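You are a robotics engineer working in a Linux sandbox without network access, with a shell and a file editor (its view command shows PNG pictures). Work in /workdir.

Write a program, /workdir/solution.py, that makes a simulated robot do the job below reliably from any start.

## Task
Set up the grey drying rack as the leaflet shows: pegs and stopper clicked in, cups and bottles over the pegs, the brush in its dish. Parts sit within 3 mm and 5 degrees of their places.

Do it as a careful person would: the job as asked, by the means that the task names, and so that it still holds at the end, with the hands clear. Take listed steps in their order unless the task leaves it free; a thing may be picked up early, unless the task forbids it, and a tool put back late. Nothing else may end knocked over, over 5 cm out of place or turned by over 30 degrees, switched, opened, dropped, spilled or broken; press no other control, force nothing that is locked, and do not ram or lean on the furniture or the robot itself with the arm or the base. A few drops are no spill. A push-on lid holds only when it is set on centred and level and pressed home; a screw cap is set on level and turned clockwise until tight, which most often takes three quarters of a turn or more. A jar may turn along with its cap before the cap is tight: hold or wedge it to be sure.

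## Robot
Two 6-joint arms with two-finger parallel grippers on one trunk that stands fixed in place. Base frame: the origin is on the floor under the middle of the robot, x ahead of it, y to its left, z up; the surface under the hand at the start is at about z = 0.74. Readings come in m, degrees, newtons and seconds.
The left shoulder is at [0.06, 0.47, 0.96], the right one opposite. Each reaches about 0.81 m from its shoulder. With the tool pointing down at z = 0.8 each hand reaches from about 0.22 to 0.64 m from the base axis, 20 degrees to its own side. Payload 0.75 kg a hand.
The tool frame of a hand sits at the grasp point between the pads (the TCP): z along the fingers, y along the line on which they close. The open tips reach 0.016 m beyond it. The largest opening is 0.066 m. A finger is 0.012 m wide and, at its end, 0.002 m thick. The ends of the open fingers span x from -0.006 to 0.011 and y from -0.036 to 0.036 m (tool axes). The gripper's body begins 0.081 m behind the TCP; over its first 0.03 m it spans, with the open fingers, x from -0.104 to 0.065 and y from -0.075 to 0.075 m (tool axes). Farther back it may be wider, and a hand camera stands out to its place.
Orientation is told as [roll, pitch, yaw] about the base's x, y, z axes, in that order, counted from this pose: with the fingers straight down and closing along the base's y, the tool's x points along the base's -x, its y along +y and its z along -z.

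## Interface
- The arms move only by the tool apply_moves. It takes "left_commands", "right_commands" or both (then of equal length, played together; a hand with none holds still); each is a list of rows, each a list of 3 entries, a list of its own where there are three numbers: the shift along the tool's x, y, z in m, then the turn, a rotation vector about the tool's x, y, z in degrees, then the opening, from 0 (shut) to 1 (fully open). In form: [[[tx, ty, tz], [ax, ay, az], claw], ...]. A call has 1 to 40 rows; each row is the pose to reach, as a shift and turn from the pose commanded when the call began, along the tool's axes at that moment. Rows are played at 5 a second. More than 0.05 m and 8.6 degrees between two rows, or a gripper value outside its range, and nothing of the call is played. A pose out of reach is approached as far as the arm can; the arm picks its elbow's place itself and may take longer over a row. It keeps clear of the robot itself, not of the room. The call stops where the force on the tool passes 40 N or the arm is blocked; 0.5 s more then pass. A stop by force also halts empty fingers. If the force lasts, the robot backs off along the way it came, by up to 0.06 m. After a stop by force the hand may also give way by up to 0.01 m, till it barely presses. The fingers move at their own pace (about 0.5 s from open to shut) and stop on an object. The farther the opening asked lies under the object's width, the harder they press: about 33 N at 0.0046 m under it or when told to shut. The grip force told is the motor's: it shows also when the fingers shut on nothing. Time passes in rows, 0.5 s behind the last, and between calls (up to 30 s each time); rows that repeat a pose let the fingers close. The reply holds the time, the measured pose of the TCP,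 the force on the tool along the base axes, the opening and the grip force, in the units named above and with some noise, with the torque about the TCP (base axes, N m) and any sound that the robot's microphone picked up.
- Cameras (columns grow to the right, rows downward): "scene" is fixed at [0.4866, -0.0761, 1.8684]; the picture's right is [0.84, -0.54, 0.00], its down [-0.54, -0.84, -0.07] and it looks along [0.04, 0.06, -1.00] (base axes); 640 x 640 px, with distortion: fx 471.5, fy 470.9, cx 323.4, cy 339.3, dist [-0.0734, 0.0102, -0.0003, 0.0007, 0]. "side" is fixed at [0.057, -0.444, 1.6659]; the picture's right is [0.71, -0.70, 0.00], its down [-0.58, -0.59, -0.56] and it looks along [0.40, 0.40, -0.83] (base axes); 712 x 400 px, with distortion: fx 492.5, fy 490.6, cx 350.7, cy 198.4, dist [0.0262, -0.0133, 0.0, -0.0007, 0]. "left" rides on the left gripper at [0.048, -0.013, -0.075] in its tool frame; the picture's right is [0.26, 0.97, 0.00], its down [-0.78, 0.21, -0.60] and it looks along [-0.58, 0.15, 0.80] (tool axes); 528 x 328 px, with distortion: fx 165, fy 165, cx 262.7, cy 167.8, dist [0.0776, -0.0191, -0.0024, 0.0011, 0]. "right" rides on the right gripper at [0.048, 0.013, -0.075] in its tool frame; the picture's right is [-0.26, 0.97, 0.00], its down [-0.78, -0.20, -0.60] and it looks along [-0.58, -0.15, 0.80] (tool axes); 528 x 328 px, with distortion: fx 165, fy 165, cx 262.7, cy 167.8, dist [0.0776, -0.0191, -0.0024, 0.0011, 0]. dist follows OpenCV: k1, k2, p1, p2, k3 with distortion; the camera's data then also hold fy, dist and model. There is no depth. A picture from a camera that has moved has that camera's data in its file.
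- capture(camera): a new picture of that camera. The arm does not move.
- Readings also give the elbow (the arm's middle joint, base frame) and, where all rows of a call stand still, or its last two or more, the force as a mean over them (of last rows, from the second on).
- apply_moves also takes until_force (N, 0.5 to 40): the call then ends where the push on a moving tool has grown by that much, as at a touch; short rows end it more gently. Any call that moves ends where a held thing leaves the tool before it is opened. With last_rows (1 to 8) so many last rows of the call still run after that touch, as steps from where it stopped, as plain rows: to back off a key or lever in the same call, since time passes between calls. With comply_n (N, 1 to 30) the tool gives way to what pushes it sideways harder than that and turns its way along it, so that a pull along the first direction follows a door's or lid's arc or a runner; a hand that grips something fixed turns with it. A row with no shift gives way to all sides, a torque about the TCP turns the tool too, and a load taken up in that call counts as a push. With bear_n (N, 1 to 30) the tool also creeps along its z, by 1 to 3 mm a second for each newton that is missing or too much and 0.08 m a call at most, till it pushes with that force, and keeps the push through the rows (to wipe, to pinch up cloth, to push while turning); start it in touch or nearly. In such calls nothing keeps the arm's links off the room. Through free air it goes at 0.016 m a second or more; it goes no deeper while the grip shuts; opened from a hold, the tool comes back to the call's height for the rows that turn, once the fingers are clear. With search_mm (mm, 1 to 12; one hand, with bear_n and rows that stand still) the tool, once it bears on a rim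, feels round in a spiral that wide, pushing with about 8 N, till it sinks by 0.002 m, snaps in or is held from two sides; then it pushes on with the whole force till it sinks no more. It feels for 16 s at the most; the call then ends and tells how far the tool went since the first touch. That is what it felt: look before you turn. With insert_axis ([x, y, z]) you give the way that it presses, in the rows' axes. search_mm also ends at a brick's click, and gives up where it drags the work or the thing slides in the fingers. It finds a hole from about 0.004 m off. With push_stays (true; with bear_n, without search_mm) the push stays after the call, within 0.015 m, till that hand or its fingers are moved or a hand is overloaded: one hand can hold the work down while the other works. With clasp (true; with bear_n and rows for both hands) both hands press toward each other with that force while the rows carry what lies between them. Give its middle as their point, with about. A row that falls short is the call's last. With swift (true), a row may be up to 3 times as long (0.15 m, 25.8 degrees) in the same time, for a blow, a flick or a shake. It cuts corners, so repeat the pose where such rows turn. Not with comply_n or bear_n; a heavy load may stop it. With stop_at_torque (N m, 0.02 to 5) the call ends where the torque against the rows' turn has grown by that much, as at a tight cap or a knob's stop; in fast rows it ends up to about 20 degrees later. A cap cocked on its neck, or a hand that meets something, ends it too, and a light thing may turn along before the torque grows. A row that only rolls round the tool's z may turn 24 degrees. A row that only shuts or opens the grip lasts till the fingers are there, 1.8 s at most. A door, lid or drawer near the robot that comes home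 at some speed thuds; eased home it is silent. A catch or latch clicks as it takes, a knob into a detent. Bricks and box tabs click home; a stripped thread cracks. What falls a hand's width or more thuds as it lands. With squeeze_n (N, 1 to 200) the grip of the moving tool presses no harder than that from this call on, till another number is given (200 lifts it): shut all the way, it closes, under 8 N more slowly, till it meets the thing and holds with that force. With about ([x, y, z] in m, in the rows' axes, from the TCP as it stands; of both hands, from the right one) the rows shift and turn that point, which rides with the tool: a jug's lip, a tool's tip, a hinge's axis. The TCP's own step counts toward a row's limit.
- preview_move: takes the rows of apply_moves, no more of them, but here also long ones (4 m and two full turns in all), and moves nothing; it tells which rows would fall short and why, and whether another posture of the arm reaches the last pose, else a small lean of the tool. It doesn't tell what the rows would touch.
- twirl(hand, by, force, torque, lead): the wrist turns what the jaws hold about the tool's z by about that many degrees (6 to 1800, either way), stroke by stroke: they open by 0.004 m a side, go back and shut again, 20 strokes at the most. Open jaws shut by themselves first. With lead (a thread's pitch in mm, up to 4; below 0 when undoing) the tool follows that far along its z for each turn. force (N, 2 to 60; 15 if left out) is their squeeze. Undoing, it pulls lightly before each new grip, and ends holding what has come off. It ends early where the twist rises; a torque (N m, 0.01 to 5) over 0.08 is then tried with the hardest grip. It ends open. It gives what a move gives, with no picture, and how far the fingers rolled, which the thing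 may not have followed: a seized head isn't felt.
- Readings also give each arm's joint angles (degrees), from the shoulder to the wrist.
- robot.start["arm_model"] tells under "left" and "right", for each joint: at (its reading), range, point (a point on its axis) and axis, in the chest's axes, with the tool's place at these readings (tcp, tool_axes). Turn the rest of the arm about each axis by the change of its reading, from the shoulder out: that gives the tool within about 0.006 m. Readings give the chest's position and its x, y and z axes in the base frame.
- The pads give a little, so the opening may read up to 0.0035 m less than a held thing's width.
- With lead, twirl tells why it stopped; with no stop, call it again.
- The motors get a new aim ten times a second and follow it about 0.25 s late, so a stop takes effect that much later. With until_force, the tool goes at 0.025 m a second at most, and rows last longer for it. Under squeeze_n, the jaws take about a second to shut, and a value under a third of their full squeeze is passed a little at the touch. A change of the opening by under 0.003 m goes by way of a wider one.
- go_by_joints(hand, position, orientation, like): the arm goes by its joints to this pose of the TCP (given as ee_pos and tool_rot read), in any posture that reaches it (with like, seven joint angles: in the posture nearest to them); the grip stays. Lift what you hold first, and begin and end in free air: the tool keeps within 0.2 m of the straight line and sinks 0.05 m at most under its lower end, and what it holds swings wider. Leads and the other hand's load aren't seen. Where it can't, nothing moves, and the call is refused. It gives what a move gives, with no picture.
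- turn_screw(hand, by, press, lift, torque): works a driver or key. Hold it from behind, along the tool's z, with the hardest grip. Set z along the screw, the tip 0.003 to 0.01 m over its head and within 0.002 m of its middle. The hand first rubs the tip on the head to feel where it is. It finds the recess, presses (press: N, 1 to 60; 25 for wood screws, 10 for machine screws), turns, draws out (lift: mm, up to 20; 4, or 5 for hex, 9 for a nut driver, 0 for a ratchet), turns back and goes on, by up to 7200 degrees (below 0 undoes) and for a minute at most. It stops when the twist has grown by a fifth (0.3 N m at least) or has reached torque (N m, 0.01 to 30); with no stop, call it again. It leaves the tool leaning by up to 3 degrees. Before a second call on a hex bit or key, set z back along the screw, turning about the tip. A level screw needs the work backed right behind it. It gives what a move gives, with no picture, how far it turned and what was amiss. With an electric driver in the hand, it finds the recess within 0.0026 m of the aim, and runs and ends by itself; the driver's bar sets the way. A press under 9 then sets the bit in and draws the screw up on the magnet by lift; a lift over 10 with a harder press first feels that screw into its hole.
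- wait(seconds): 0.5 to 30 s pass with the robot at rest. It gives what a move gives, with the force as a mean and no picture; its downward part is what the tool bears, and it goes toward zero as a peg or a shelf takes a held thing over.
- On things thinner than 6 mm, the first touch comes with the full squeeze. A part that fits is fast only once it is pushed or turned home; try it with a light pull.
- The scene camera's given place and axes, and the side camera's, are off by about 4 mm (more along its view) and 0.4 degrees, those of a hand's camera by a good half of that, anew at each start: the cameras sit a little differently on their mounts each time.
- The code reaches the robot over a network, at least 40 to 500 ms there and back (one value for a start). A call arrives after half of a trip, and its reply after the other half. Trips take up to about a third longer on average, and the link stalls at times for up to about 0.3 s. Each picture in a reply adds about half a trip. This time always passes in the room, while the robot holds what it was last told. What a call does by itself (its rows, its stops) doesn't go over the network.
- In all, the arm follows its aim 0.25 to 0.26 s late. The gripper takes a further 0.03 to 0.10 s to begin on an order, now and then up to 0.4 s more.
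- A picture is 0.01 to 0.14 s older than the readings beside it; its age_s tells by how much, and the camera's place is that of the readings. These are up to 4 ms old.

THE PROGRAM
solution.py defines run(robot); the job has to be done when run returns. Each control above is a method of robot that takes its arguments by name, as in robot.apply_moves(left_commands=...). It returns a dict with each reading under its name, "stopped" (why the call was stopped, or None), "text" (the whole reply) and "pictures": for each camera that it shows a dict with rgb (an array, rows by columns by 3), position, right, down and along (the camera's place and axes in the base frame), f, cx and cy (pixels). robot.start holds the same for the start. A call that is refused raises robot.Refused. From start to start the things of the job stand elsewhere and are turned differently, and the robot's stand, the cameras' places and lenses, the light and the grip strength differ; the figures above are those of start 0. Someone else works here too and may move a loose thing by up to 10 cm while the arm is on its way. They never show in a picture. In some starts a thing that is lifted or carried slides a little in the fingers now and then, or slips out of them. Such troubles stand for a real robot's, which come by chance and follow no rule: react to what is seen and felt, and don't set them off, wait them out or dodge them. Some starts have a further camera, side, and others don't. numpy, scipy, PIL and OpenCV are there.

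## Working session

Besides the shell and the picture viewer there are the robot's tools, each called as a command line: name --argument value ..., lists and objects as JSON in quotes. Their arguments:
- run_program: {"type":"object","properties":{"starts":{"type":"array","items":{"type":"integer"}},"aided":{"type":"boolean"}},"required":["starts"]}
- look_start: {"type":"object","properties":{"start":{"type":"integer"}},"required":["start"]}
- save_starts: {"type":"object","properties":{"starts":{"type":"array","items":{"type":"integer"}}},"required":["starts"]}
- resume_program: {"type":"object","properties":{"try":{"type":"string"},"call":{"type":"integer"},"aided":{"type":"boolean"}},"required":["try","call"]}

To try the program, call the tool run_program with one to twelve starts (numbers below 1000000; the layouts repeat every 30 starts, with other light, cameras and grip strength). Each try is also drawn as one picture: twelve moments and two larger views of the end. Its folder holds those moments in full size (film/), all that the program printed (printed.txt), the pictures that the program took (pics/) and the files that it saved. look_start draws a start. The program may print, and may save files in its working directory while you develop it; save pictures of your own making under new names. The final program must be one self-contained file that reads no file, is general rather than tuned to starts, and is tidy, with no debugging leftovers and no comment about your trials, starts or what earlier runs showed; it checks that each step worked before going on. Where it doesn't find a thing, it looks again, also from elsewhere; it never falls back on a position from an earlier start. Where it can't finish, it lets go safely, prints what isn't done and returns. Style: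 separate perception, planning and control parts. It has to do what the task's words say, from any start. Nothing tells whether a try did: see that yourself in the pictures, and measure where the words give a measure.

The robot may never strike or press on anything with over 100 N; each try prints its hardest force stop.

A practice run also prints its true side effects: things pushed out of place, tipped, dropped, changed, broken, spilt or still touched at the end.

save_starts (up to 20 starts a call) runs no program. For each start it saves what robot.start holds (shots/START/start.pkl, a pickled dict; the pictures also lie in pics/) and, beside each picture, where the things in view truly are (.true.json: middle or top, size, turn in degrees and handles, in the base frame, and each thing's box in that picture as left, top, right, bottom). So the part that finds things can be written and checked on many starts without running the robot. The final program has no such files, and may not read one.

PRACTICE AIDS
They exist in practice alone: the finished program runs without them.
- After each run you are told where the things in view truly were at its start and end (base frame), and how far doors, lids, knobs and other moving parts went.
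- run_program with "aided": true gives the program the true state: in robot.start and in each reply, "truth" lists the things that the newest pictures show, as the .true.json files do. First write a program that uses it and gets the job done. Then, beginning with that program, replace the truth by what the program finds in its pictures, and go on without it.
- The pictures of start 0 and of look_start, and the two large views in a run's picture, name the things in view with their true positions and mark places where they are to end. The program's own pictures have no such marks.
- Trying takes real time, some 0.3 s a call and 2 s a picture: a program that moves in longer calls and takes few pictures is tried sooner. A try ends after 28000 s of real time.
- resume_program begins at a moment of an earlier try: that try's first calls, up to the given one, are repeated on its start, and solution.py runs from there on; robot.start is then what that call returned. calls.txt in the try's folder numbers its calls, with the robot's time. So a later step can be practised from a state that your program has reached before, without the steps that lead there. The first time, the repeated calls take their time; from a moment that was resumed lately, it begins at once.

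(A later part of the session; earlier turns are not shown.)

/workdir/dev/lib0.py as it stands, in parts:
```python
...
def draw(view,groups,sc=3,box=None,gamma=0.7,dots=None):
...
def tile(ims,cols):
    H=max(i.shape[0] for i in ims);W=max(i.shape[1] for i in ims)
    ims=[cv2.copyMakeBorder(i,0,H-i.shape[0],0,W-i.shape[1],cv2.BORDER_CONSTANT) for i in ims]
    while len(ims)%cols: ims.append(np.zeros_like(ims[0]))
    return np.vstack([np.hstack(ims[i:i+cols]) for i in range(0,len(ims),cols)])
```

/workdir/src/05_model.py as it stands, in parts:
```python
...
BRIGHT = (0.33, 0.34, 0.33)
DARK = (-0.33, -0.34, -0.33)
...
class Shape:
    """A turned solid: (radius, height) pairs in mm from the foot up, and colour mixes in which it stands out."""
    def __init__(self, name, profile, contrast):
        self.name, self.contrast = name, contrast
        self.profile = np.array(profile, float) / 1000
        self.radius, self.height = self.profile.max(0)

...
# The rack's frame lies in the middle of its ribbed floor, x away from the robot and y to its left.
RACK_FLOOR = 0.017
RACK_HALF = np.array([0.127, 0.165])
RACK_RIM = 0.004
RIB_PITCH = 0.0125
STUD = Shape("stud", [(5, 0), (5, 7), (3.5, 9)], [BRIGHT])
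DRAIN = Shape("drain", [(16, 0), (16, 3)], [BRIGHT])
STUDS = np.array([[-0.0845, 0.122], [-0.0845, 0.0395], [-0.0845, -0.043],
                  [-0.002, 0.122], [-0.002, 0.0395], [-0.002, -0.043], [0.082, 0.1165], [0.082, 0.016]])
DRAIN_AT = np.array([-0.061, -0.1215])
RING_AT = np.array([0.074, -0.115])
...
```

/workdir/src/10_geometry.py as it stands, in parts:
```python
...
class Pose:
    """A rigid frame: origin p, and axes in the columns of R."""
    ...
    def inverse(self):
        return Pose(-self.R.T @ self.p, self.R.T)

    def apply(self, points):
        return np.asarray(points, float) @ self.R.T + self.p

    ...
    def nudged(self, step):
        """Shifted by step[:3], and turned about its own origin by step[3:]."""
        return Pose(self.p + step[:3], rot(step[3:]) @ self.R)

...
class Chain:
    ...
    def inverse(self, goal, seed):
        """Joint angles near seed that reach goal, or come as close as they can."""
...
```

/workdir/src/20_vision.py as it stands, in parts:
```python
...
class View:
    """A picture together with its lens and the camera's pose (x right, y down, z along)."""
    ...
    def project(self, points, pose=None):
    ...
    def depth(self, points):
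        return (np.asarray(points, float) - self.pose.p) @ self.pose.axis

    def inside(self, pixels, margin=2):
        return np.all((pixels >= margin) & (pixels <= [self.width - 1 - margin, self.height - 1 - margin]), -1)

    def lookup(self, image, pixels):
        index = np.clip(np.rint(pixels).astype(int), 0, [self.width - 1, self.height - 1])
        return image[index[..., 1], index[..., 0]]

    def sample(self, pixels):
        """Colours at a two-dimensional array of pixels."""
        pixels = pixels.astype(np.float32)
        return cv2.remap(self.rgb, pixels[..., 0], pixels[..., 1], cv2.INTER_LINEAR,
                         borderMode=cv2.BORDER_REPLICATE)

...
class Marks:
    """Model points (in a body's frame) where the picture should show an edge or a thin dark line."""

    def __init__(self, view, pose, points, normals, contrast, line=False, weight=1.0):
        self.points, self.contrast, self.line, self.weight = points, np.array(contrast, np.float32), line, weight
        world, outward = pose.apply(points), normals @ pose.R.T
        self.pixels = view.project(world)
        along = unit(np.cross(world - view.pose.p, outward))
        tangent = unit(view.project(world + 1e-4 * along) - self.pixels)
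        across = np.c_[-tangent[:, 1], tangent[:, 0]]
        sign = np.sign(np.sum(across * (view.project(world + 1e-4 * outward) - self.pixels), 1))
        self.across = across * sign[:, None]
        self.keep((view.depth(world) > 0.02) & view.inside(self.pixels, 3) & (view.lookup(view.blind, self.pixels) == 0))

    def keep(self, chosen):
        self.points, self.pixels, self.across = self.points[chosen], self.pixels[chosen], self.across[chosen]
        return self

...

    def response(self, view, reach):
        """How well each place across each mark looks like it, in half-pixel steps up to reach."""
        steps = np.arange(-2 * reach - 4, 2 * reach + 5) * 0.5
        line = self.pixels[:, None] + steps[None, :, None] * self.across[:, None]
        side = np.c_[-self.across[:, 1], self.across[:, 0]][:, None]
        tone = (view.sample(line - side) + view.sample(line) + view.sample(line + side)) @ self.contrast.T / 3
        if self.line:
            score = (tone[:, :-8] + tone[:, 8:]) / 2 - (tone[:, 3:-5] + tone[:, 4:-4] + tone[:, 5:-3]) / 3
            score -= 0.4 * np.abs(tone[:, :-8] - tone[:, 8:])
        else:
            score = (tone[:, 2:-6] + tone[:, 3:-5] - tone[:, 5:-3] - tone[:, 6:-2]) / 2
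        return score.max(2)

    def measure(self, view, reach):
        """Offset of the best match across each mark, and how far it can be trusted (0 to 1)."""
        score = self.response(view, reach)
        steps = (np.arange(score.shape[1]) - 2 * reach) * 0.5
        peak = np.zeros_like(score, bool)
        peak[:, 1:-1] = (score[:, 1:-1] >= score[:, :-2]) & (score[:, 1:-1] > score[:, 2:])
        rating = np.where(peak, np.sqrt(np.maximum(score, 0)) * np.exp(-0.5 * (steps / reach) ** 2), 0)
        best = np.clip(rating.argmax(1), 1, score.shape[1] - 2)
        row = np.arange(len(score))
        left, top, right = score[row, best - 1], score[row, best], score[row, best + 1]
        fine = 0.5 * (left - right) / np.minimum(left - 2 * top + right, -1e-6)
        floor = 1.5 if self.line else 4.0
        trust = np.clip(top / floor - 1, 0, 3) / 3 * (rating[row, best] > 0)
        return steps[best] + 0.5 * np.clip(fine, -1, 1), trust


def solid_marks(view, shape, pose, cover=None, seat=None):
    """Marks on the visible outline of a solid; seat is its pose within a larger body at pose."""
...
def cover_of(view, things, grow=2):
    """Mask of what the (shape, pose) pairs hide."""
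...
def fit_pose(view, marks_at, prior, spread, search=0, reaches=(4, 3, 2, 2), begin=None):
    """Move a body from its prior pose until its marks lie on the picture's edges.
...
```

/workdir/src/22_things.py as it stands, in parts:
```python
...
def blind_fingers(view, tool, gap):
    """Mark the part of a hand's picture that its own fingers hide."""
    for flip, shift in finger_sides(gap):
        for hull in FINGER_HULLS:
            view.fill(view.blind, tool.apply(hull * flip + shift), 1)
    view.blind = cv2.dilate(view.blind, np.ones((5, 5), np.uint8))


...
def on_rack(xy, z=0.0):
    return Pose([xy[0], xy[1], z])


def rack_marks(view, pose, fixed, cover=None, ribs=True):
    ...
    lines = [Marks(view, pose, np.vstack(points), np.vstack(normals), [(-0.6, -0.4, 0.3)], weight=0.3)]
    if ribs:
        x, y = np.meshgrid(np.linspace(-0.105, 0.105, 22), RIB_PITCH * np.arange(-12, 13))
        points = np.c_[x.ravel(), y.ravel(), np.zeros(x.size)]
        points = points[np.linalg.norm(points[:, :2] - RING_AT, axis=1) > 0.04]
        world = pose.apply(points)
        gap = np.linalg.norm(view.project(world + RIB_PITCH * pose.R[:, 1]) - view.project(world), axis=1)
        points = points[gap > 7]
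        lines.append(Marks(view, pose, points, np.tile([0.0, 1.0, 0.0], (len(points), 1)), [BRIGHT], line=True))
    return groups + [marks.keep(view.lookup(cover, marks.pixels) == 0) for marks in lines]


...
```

View /workdir/tmp/a.jpg

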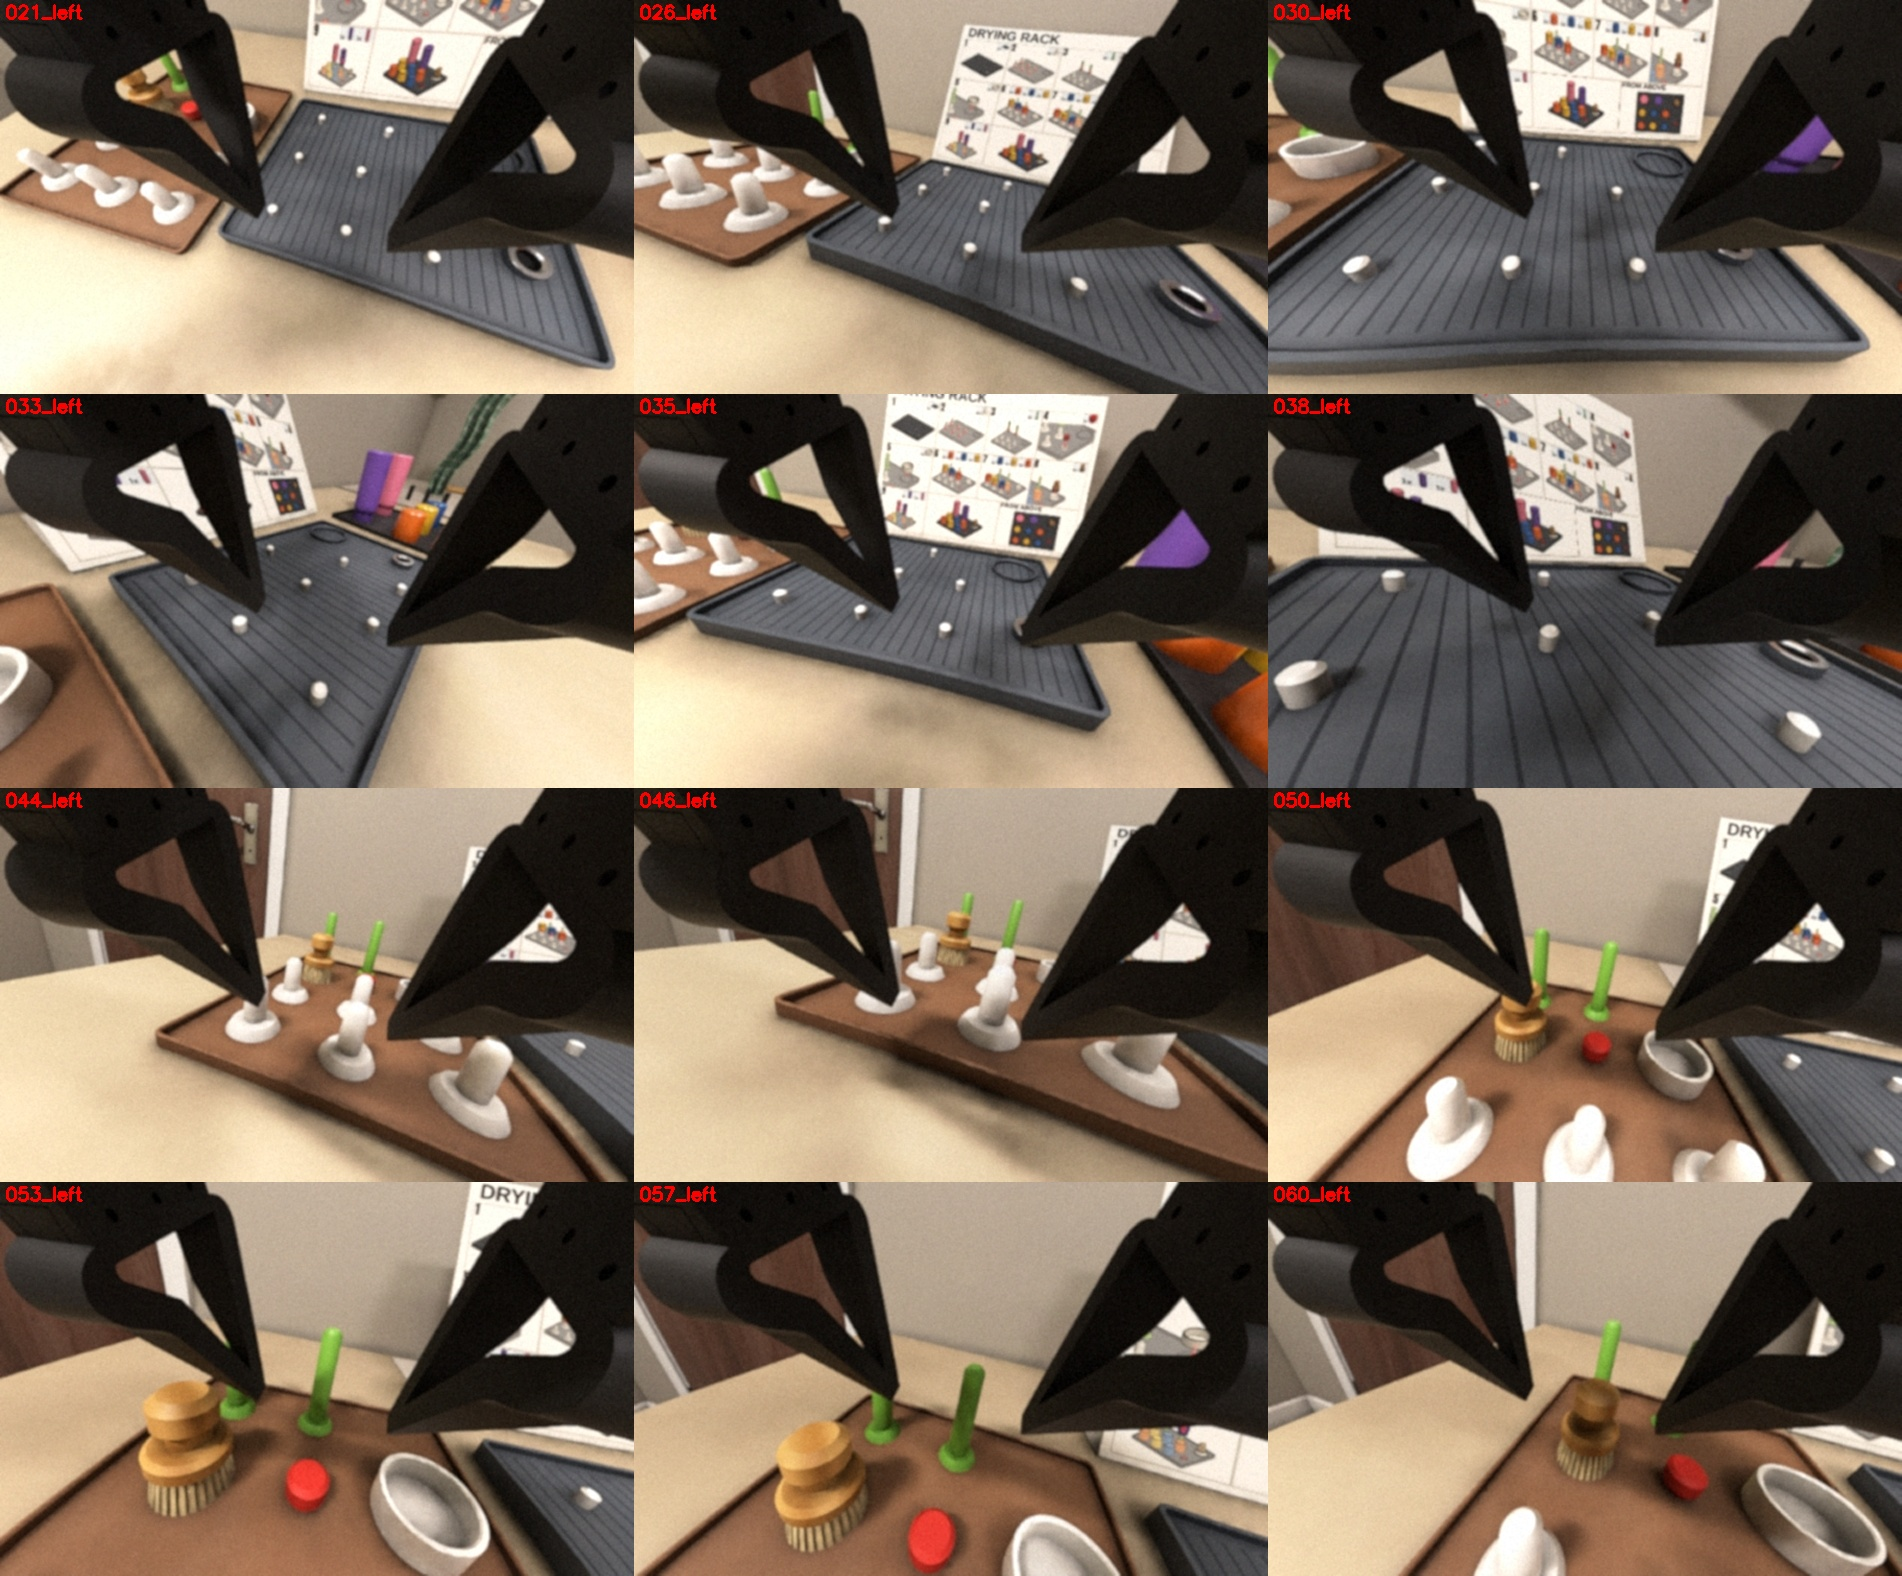

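```bash
cd /workdir; python - <<'E'
import re
s=open('src/20_vision.py').read()
old=s[s.index("    def response(self, view, reach):"):s.index("    def measure(self, view, reach):")]
new='''    def response(self, view, reach):
        """How well each place across each mark looks like it, in half-pixel steps up to reach."""
        margin = int(self.flank.max()) if self.line else 2
        steps = np.arange(-2 * reach - margin, 2 * reach + margin + 1) * 0.5
        line = self.pixels[:, None] + steps[None, :, None] * self.across[:, None]
        side = np.c_[-self.across[:, 1], self.across[:, 0]][:, None]
        tone = (view.sample(line - side) + view.sample(line) + view.sample(line + side)) @ self.contrast.T / 3
        if not self.line:
            return ((tone[:, :-4] + tone[:, 1:-3] - tone[:, 3:-1] - tone[:, 4:]) / 2).max(2)
        row, middle, flank = np.arange(len(tone))[:, None], margin + np.arange(4 * reach + 1), self.flank[:, None]
        left, right = tone[row, middle - flank], tone[row, middle + flank]
        core = (tone[row, middle - flank // 3] + tone[row, middle] + tone[row, middle + flank // 3]) / 3
        return ((left + right) / 2 - core - 0.4 * np.abs(left - right)).max(2)

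'''
s=s.replace(old,new)
s=s.replace('''    def __init__(self, view, pose, points, normals, contrast, line=False, weight=1.0):''','''    def __init__(self, view, pose, points, normals, contrast, line=0.0, weight=1.0):''')
s=s.replace('''        sign = np.sign(np.sum(across * (view.project(world + 1e-4 * outward) - self.pixels), 1))
        self.across = across * sign[:, None]
''','''        scale = np.sum(across * (view.project(world + 1e-4 * outward) - self.pixels), 1) / 1e-4
        self.across = across * np.sign(scale)[:, None]
        self.flank = np.clip(np.abs(scale) * line + 3, 4, 12).astype(int)
''')
s=s.replace('''        self.points, self.pixels, self.across = self.points[chosen], self.pixels[chosen], self.across[chosen]
''','''        self.points, self.pixels = self.points[chosen], self.pixels[chosen]
        self.across, self.flank = self.across[chosen], self.flank[chosen]
''')
s=s.replace("should show an edge or a thin dark line.","should show an edge, or a dark line of some width.")
open('src/20_vision.py','w').write(s)
s=open('src/22_things.py').read()
s=s.replace("line=True","line=RIB_WIDTH")
open('src/22_things.py','w').write(s)
s=open('src/05_model.py').read()
s=s.replace("RIB_PITCH = 0.0125\n","RIB_PITCH = 0.0125\nRIB_WIDTH = 0.0015\n")
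open('src/05_model.py','w').write(s)
E
cat > tmp/z.py <<'E'
exec(open('dev/lib0.py').read())
D=pickle.load(open('tmp/cal2.pkl','rb'))
ims=[]
L=[d for d in D if d[0]=='006' and d[3]=='cal']
for d in (L[7],L[15],L[23],L[31]):
    v=View(d[4],Pose(*d[5])); 
    im=draw(v,[],sc=2,gamma=0.6)[::-1,::-1]
    ims.append(im)
cv2.imwrite('tmp/a.jpg',tile(ims,2))
E
python tmp/z.py
```

```text
(no output)
```

View /workdir/tmp/a.jpg

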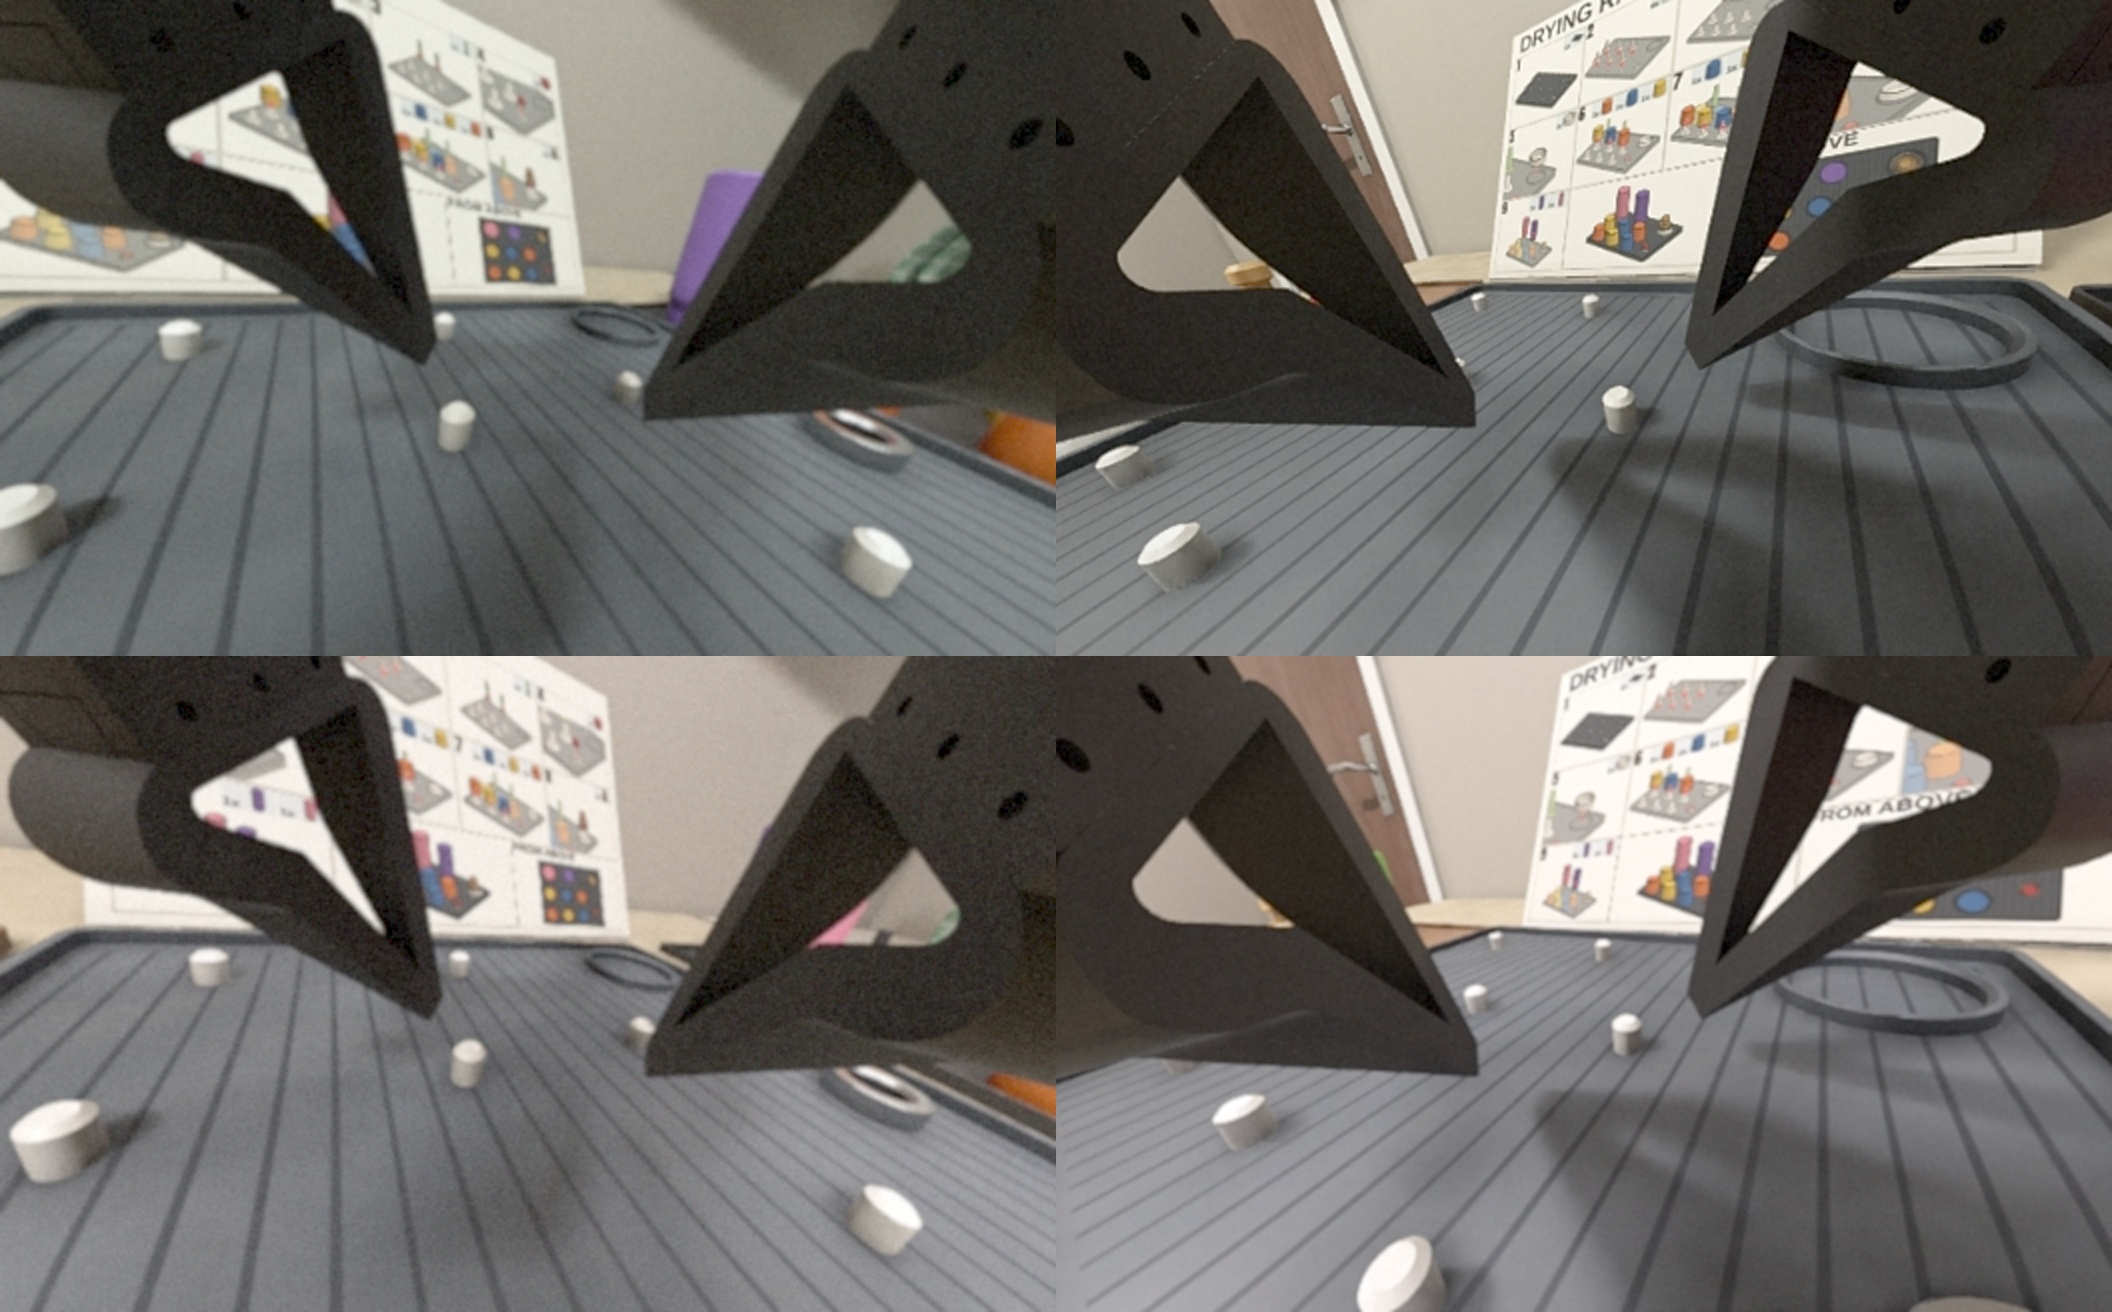

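```bash
cd /workdir; cat > tmp/bun.py <<'E'
exec(open('dev/lib0.py').read())
D=[d for d in pickle.load(open('tmp/cal2.pkl','rb')) if d[3]=='cal' or isinstance(d[3],int)]
D=[d for i,d in enumerate(D) if d[0]=='006' or i%2==0]
names=['floor','rim','bx','by','tx','ty','r0','h0','r1','h1','pitch','y0']+['s%d%s'%(i,a) for i in range(8) for a in 'xy']
th=np.r_[15,8,127,165,127,165,5.3,9,4,11,12.5,0,STUDS.ravel()*1000]/1000
views=[]
for d in D:
    v=View(d[4],Pose(*d[5])); blind_fingers(v,Pose(*d[6]),d[7]); views.append([v,Pose(*d[8])])
def groups(v,pose,th):
    """list of (marks, f(theta)->points)"""
    t0=th.copy(); G=[]
    S=Shape('s',np.array([(th[6],0),(th[6],th[7]),(th[8],th[9])])*1000,[BRIGHT])
    cover=cover_of(v,[(Shape('d',[(19,0),(19,6)],WHITE),pose@on_rack(DRAIN_AT)),(Shape('d',[(36,0),(36,7)],WHITE),pose@on_rack(RING_AT))])
    for i in range(8):
        seat=on_rack(th[12+2*i:14+2*i]); pl=pose@seat
        if v.depth(pl.p)<0.03 or not v.inside(v.project(pl.p),0): continue
        m=solid_marks(v,S,pose,None,seat); cover|=cover_of(v,[(S,pl)])
        def f(t,P,i=i):
            L=P-np.r_[t0[12+2*i:14+2*i],0]; zs=[0,t0[7],t0[9]]
            k=np.interp(L[:,2],zs,[t[6]/t0[6],t[6]/t0[6],t[8]/t0[8]]); z=np.interp(L[:,2],zs,[0,t[7],t[9]])
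            return np.c_[L[:,:2]*k[:,None]+t[12+2*i:14+2*i],z]
        m.weight=2; G.append((m,f))
    eye=pose.inverse().apply(v.pose.p)
    for a in (0,1):
        for sg in(-1,1):
            run=np.arange(-RACK_HALF[1-a]+.015,RACK_HALF[1-a]-.014,.008); near=sg*eye[a]>RACK_HALF[a]
            P=np.zeros((len(run),3));P[:,1-a]=run
            def f(t,P,a=a,sg=sg,near=near):
                P=P.copy();P[:,a]=sg*t[(2 if near else 4)+a];P[:,2]=-t[0] if near else t[1];return P
            m=Marks(v,pose,f(th,P),np.tile(sg*np.eye(3)[a],(len(run),1)),[(-0.6,-0.4,0.3)],weight=.3); G.append((m.keep(v.lookup(cover,m.pixels)==0),f))
    x,y=np.meshgrid(np.linspace(-.105,.105,22),th[10]*np.arange(-12,13)+th[11]);P=np.c_[x.ravel(),y.ravel(),np.zeros(x.size)]
    w=pose.apply(P); m=Marks(v,pose,P,np.tile([0,1.,0],(len(P),1)),[BRIGHT],line=RIB_WIDTH)
    w=pose.apply(m.points); m.keep(np.abs(np.sum((v.project(w+th[10]*pose.R[:,1])-m.pixels)*m.across,1))>6)
    G.append((m.keep(v.lookup(cover,m.pixels)==0),lambda t,P:np.c_[P[:,0],(P[:,1]-t0[11])/t0[10]*t[10]+t[11],P[:,2]]))
    return [g for g in G if len(g[0])]
for it in range(6):
    N=np.diag(np.r_[[1/.003**2]*2,[1/.0001**2]*2,[1/.002**2]*24]); N0=N.copy(); b=np.zeros(28); b[2:4]=N[2,2]*(np.array([.127,.165])-th[2:4]); sup=[]
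    for V in views:
        v,pose=V
        fit=fit_pose(v,lambda P:[g[0] for g in groups(v,P,th)],pose,[.004]*3+[.02]*3,search=4 if it<2 else 0,reaches=(4,3,2) if it<3 else (2,))
        V[1]=pose=fit.pose; sup.append(fit.support)
        if fit.support<0.4: continue
        Js=[];rs=[];ws=[]
        for m,f in groups(v,pose,th):
            o,t=m.measure(v,3 if it<3 else 2)
            pr=lambda P,p=pose:np.sum(v.project(p.apply(P))*m.across,1); p0=pr(m.points)
            Js.append(np.stack([(pr(f(th+1e-5*e,m.points))-p0)/1e-5 for e in np.eye(28)]+[(pr(m.points,pose.nudged(1e-5*e))-p0)/1e-5 for e in np.eye(6)],1)); rs.append(o); ws.append(t*m.weight/(1+(o/(1.5 if it<3 else .7))**2)**2)
        J,r,w=np.vstack(Js),np.concatenate(rs),np.concatenate(ws)
        H=J.T@(w[:,None]*J);g=J.T@(w*r);K=H[:28,28:]@np.linalg.inv(H[28:,28:]+1e2*np.eye(6))
        N+=H[:28,:28]-K@H[28:,:28]; b+=g[:28]-K@g[28:]
    th=th+np.linalg.solve(N,b)
    print(it,np.percentile(sup,[0,10,50,90]),' '.join('%s=%.2f'%(n,t*1e3) for n,t in zip(names,th)))
print(np.sqrt(np.diag(np.linalg.inv(N)))*1e3)
pickle.dump((th,[(d,(V[1].p,V[1].R)) for d,V in zip(D,views)]),open('tmp/bun.pkl','wb'))
L=[V for d,V in zip(D,views) if d[0]=='006']
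cv2.imwrite('tmp/a.jpg',tile([draw(v,[g[0] for g in groups(v,p,th)],2)[::-1,::-1] for v,p in (L[15],L[9],L[23],L[28])],2))
E
time python tmp/bun.py
```

```text
0 [0.3  0.67 0.79 0.84] floor=12.87 rim=5.79 bx=127.25 by=164.95 tx=127.19 ty=164.57 r0=4.85 h0=10.10 r1=3.76 h1=11.33 pitch=12.54 y0=-0.02 s0x=-84.87 s0y=120.32 s1x=-84.83 s1y=38.29 s2x=-84.72 s2y=-43.82 s3x=-3.09 s3y=120.18 s4x=-2.91 s4y=38.35 s5x=-2.91 s5y=-43.76 s6x=80.87 s6y=115.16 s7x=80.97 s7y=15.23
1 [0.78 0.85 0.91 0.95] floor=12.54 rim=4.73 bx=127.27 by=164.82 tx=127.03 ty=164.78 r0=4.83 h0=10.28 r1=3.55 h1=11.71 pitch=12.53 y0=0.03 s0x=-84.97 s0y=119.69 s1x=-84.86 s1y=38.04 s2x=-84.77 s2y=-43.74 s3x=-3.38 s3y=119.75 s4x=-3.18 s4y=38.12 s5x=-3.13 s5y=-43.72 s6x=80.49 s6y=114.89 s7x=80.70 s7y=15.17
2 [0.82 0.88 0.93 0.97] floor=12.49 rim=4.16 bx=127.35 by=164.81 tx=127.17 ty=165.10 r0=4.85 h0=10.28 r1=3.52 h1=11.74 pitch=12.53 y0=0.10 s0x=-85.02 s0y=119.65 s1x=-84.91 s1y=38.05 s2x=-84.84 s2y=-43.66 s3x=-3.49 s3y=119.74 s4x=-3.29 s4y=38.15 s5x=-3.23 s5y=-43.66 s6x=80.32 s6y=114.88 s7x=80.53 s7y=15.22
3 [0.8  0.88 0.93 0.96] floor=12.51 rim=3.90 bx=127.31 by=164.88 tx=127.15 ty=165.14 r0=4.87 h0=10.22 r1=3.51 h1=11.72 pitch=12.51 y0=0.11 s0x=-85.03 s0y=119.58 s1x=-84.93 s1y=38.03 s2x=-84.84 s2y=-43.62 s3x=-3.56 s3y=119.65 s4x=-3.39 s4y=38.10 s5x=-3.30 s5y=-43.61 s6x=80.11 s6y=114.76 s7x=80.31 s7y=15.19
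4 [0.78 0.88 0.93 0.96] floor=12.51 rim=3.69 bx=127.30 by=164.91 tx=127.16 ty=165.13 r0=4.87 h0=10.18 r1=3.51 h1=11.70 pitch=12.50 y0=0.12 s0x=-85.06 s0y=119.48 s1x=-84.96 s1y=38.00 s2x=-84.87 s2y=-43.57 s3x=-3.67 s3y=119.54 s4x=-3.50 s4y=38.06 s5x=-3.42 s5y=-43.56 s6x=79.89 s6y=114.64 s7x=80.09 s7y=15.17
5 [0.78 0.87 0.93 0.96] floor=12.51 rim=3.49 bx=127.29 by=164.92 tx=127.18 ty=165.07 r0=4.88 h0=10.16 r1=3.51 h1=11.68 pitch=12.49 y0=0.13 s0x=-85.09 s0y=119.35 s1x=-85.00 s1y=37.96 s2x=-84.91 s2y=-43.52 s3x=-3.80 s3y=119.41 s4x=-3.64 s4y=38.02 s5x=-3.55 s5y=-43.50 s6x=79.64 s6y=114.50 s7x=79.84 s7y=15.15
[0.18 0.14 0.07 0.09 0.16 0.1  0.01 0.04 0.09 0.08 0.01 0.05 0.07 0.08 0.06 0.06 0.06 0.06 0.07 0.09 0.06 0.06 0.07 0.07 0.13 0.1  0.12 0.07]
real	0m54.904s
user	0m54.319s
sys	0m0.401s
```

View /workdir/tmp/a.jpg

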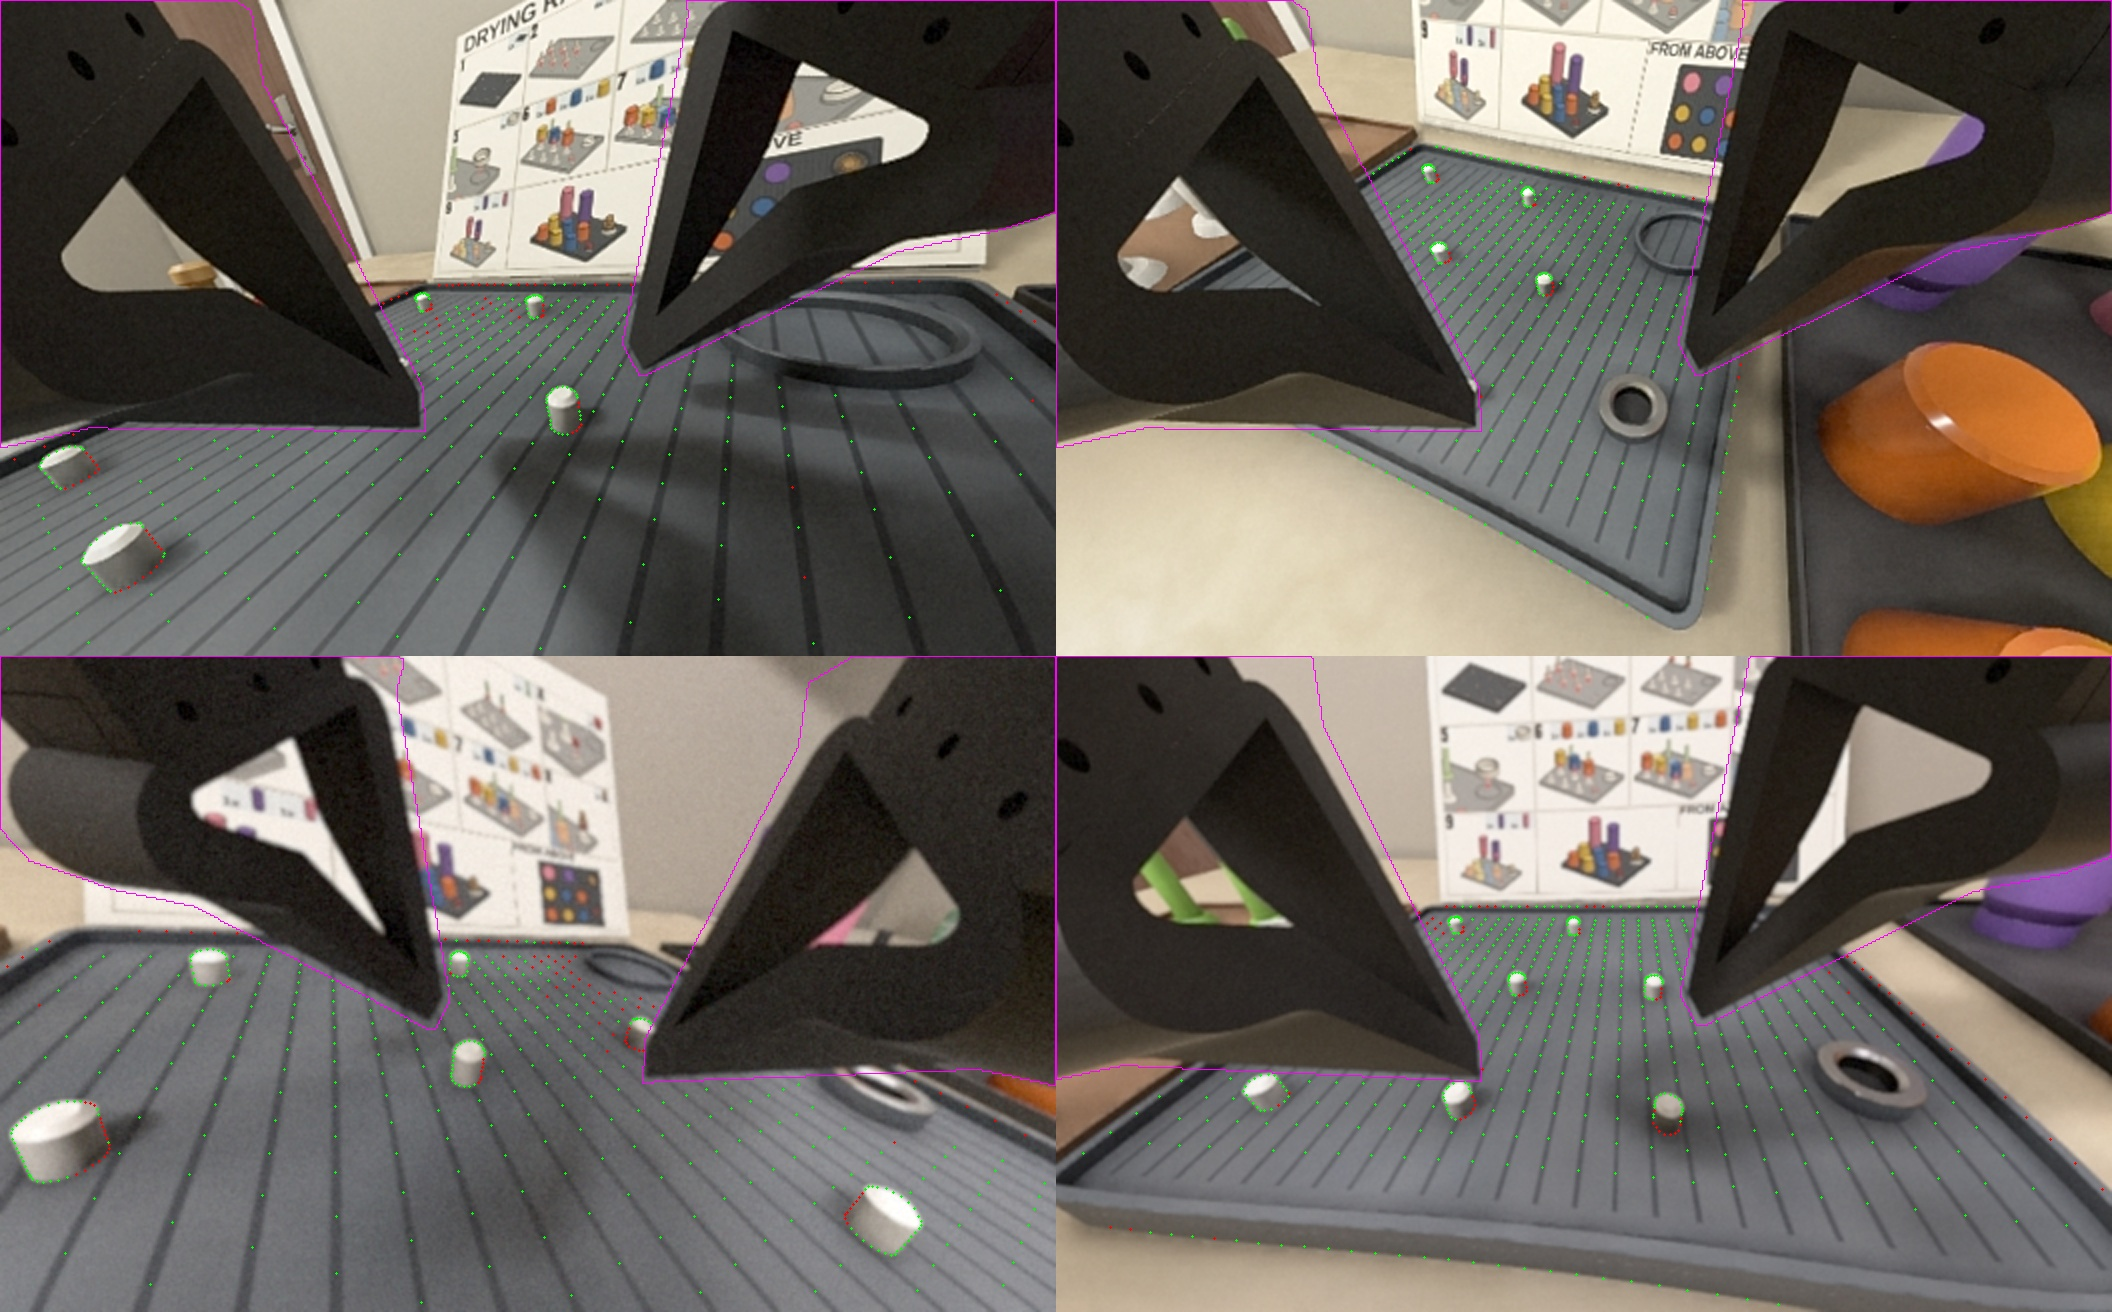

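```bash
cd /workdir; python - <<'E'
s=open('src/05_model.py').read()
a=s.index("RACK_FLOOR =");b=s.index("DRAIN_AT =")
s=s[:a]+'''RACK_FLOOR = 0.014
RACK_HALF = np.array([0.127, 0.165])
RACK_RIM = 0.008
RIB_PITCH = 0.0125
RIB_WIDTH = 0.0015
STUD = Shape("stud", [(4.9, 0), (4.9, 10.3), (3.5, 11.8)], [BRIGHT])
DRAIN = Shape("drain", [(16, 0), (16, 5)], [BRIGHT])
STUDS = np.array([[-85, 120], [-85, 38], [-85, -44], [-3, 120], [-3, 38], [-3, -44], [81, 115], [81, 15]]) / 1000
'''+s[b:]
open('src/05_model.py','w').write(s)
s=open('tmp/bun.py').read()
s=s.replace("th=np.r_[15,8,127,165,127,165,5.3,9,4,11,12.5,0","th=np.r_[13,9,127,165,127,165,4.9,10.3,3.5,11.8,12.53,0")
s=s.replace("[1/.002**2]*24])","[1/.002**2]*8,[1/.00001**2]*16])").replace("range(6)","range(5)").replace("[(-0.6,-0.4,0.3)],weight","[DARK],weight")
open('tmp/bun.py','w').write(s)
E
python tmp/bun.py | cut -c1-190
cat > tmp/z.py <<'E'
exec(open('dev/lib0.py').read())
th,D=pickle.load(open('tmp/bun.pkl','rb'))
VS=[]
for d,p in D:
    v=View(d[4],Pose(*d[5])); blind_fingers(v,Pose(*d[6]),d[7]); VS.append((v,Pose(*p)))
def avg(c,z,half,res):
    g=np.arange(-half,half+1e-9,res); Y,X=np.meshgrid(-g,-g); P=np.stack([X+c[0],Y+c[1],np.full(X.shape,z)],-1)
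    S=np.zeros(X.shape);W=np.zeros(X.shape)+1e-9
    for v,p in VS:
        w=p.apply(P); dep=v.depth(p.apply([c[0],c[1],z]))
        if dep<0.03: continue
        px=v.project(w); ok=v.inside(px)&(v.lookup(v.blind,px)==0)
        if ok.mean()<0.9: continue
        im=v.sample(px).mean(2); im=im/np.median(im[ok]); k=ok/np.linalg.norm(p.apply([c[0],c[1],z])-v.pose.p)**2
        S+=im*k;W+=k
    im=S/W; im=np.clip((im-im.min())/(im.max()-im.min())*255,0,255).astype(np.uint8); im=cv2.cvtColor(im,cv2.COLOR_GRAY2BGR)
    n=len(g)//2
    for k in range(-int(half*1000)//5*5,int(half*1000)+1,5):
        i=int(round(n+k/1000/res)); L=8 if k%10==0 else 4
        cv2.line(im,(i,n-L),(i,n+L),(0,0,255),1); cv2.line(im,(n-L,i),(n+L,i),(0,0,255),1)
    cv2.putText(im,'z=%g'%(z*1e3),(5,20),0,0.7,(0,255,0),2)
    return im
ims=[avg((-.062,-.123),z,.025,.000125) for z in(.002,.004,.006,.008)]+[avg((.073,-.116),z,.04,.0002) for z in(.002,.004,.006,.008)]+[avg((-.11,-.15),z,.025,.000125) for z in(.004,.006,.008,.010)]
cv2.imwrite('tmp/b.jpg',tile(ims,4))
E
python tmp/z.py
```

```text
0 [0.73 0.8  0.84 0.88] floor=12.72 rim=8.61 bx=127.44 by=164.98 tx=127.31 ty=164.42 r0=4.87 h0=10.30 r1=3.46 h1=11.82 pitch=12.56 y0=-0.09 s0x=-85.00 s0y=119.99 s1x=-85.00 s1y=38.00 s2x=-84
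1 [0.77 0.81 0.86 0.89] floor=12.63 rim=7.47 bx=127.53 by=164.97 tx=127.52 ty=164.00 r0=4.87 h0=10.31 r1=3.47 h1=11.82 pitch=12.57 y0=-0.10 s0x=-85.00 s0y=119.98 s1x=-84.99 s1y=37.99 s2x=-84
2 [0.77 0.82 0.87 0.91] floor=12.66 rim=6.15 bx=127.54 by=164.96 tx=127.46 ty=164.32 r0=4.87 h0=10.31 r1=3.47 h1=11.84 pitch=12.57 y0=-0.10 s0x=-85.00 s0y=119.97 s1x=-84.99 s1y=37.99 s2x=-84
3 [0.78 0.84 0.88 0.94] floor=12.74 rim=5.41 bx=127.49 by=164.97 tx=127.50 ty=164.73 r0=4.89 h0=10.27 r1=3.48 h1=11.83 pitch=12.57 y0=-0.09 s0x=-85.00 s0y=119.97 s1x=-84.99 s1y=37.99 s2x=-84
4 [0.8  0.86 0.91 0.95] floor=12.79 rim=4.66 bx=127.46 by=164.97 tx=127.51 ty=165.11 r0=4.90 h0=10.25 r1=3.49 h1=11.82 pitch=12.57 y0=-0.09 s0x=-85.00 s0y=119.96 s1x=-84.98 s1y=37.99 s2x=-84
[0.17 0.15 0.05 0.08 0.14 0.09 0.01 0.04 0.09 0.08 0.   0.01 0.01 0.01 0.01 0.01 0.01 0.01 0.01 0.01 0.01 0.01 0.01 0.01 0.01 0.01 0.01 0.01]
```

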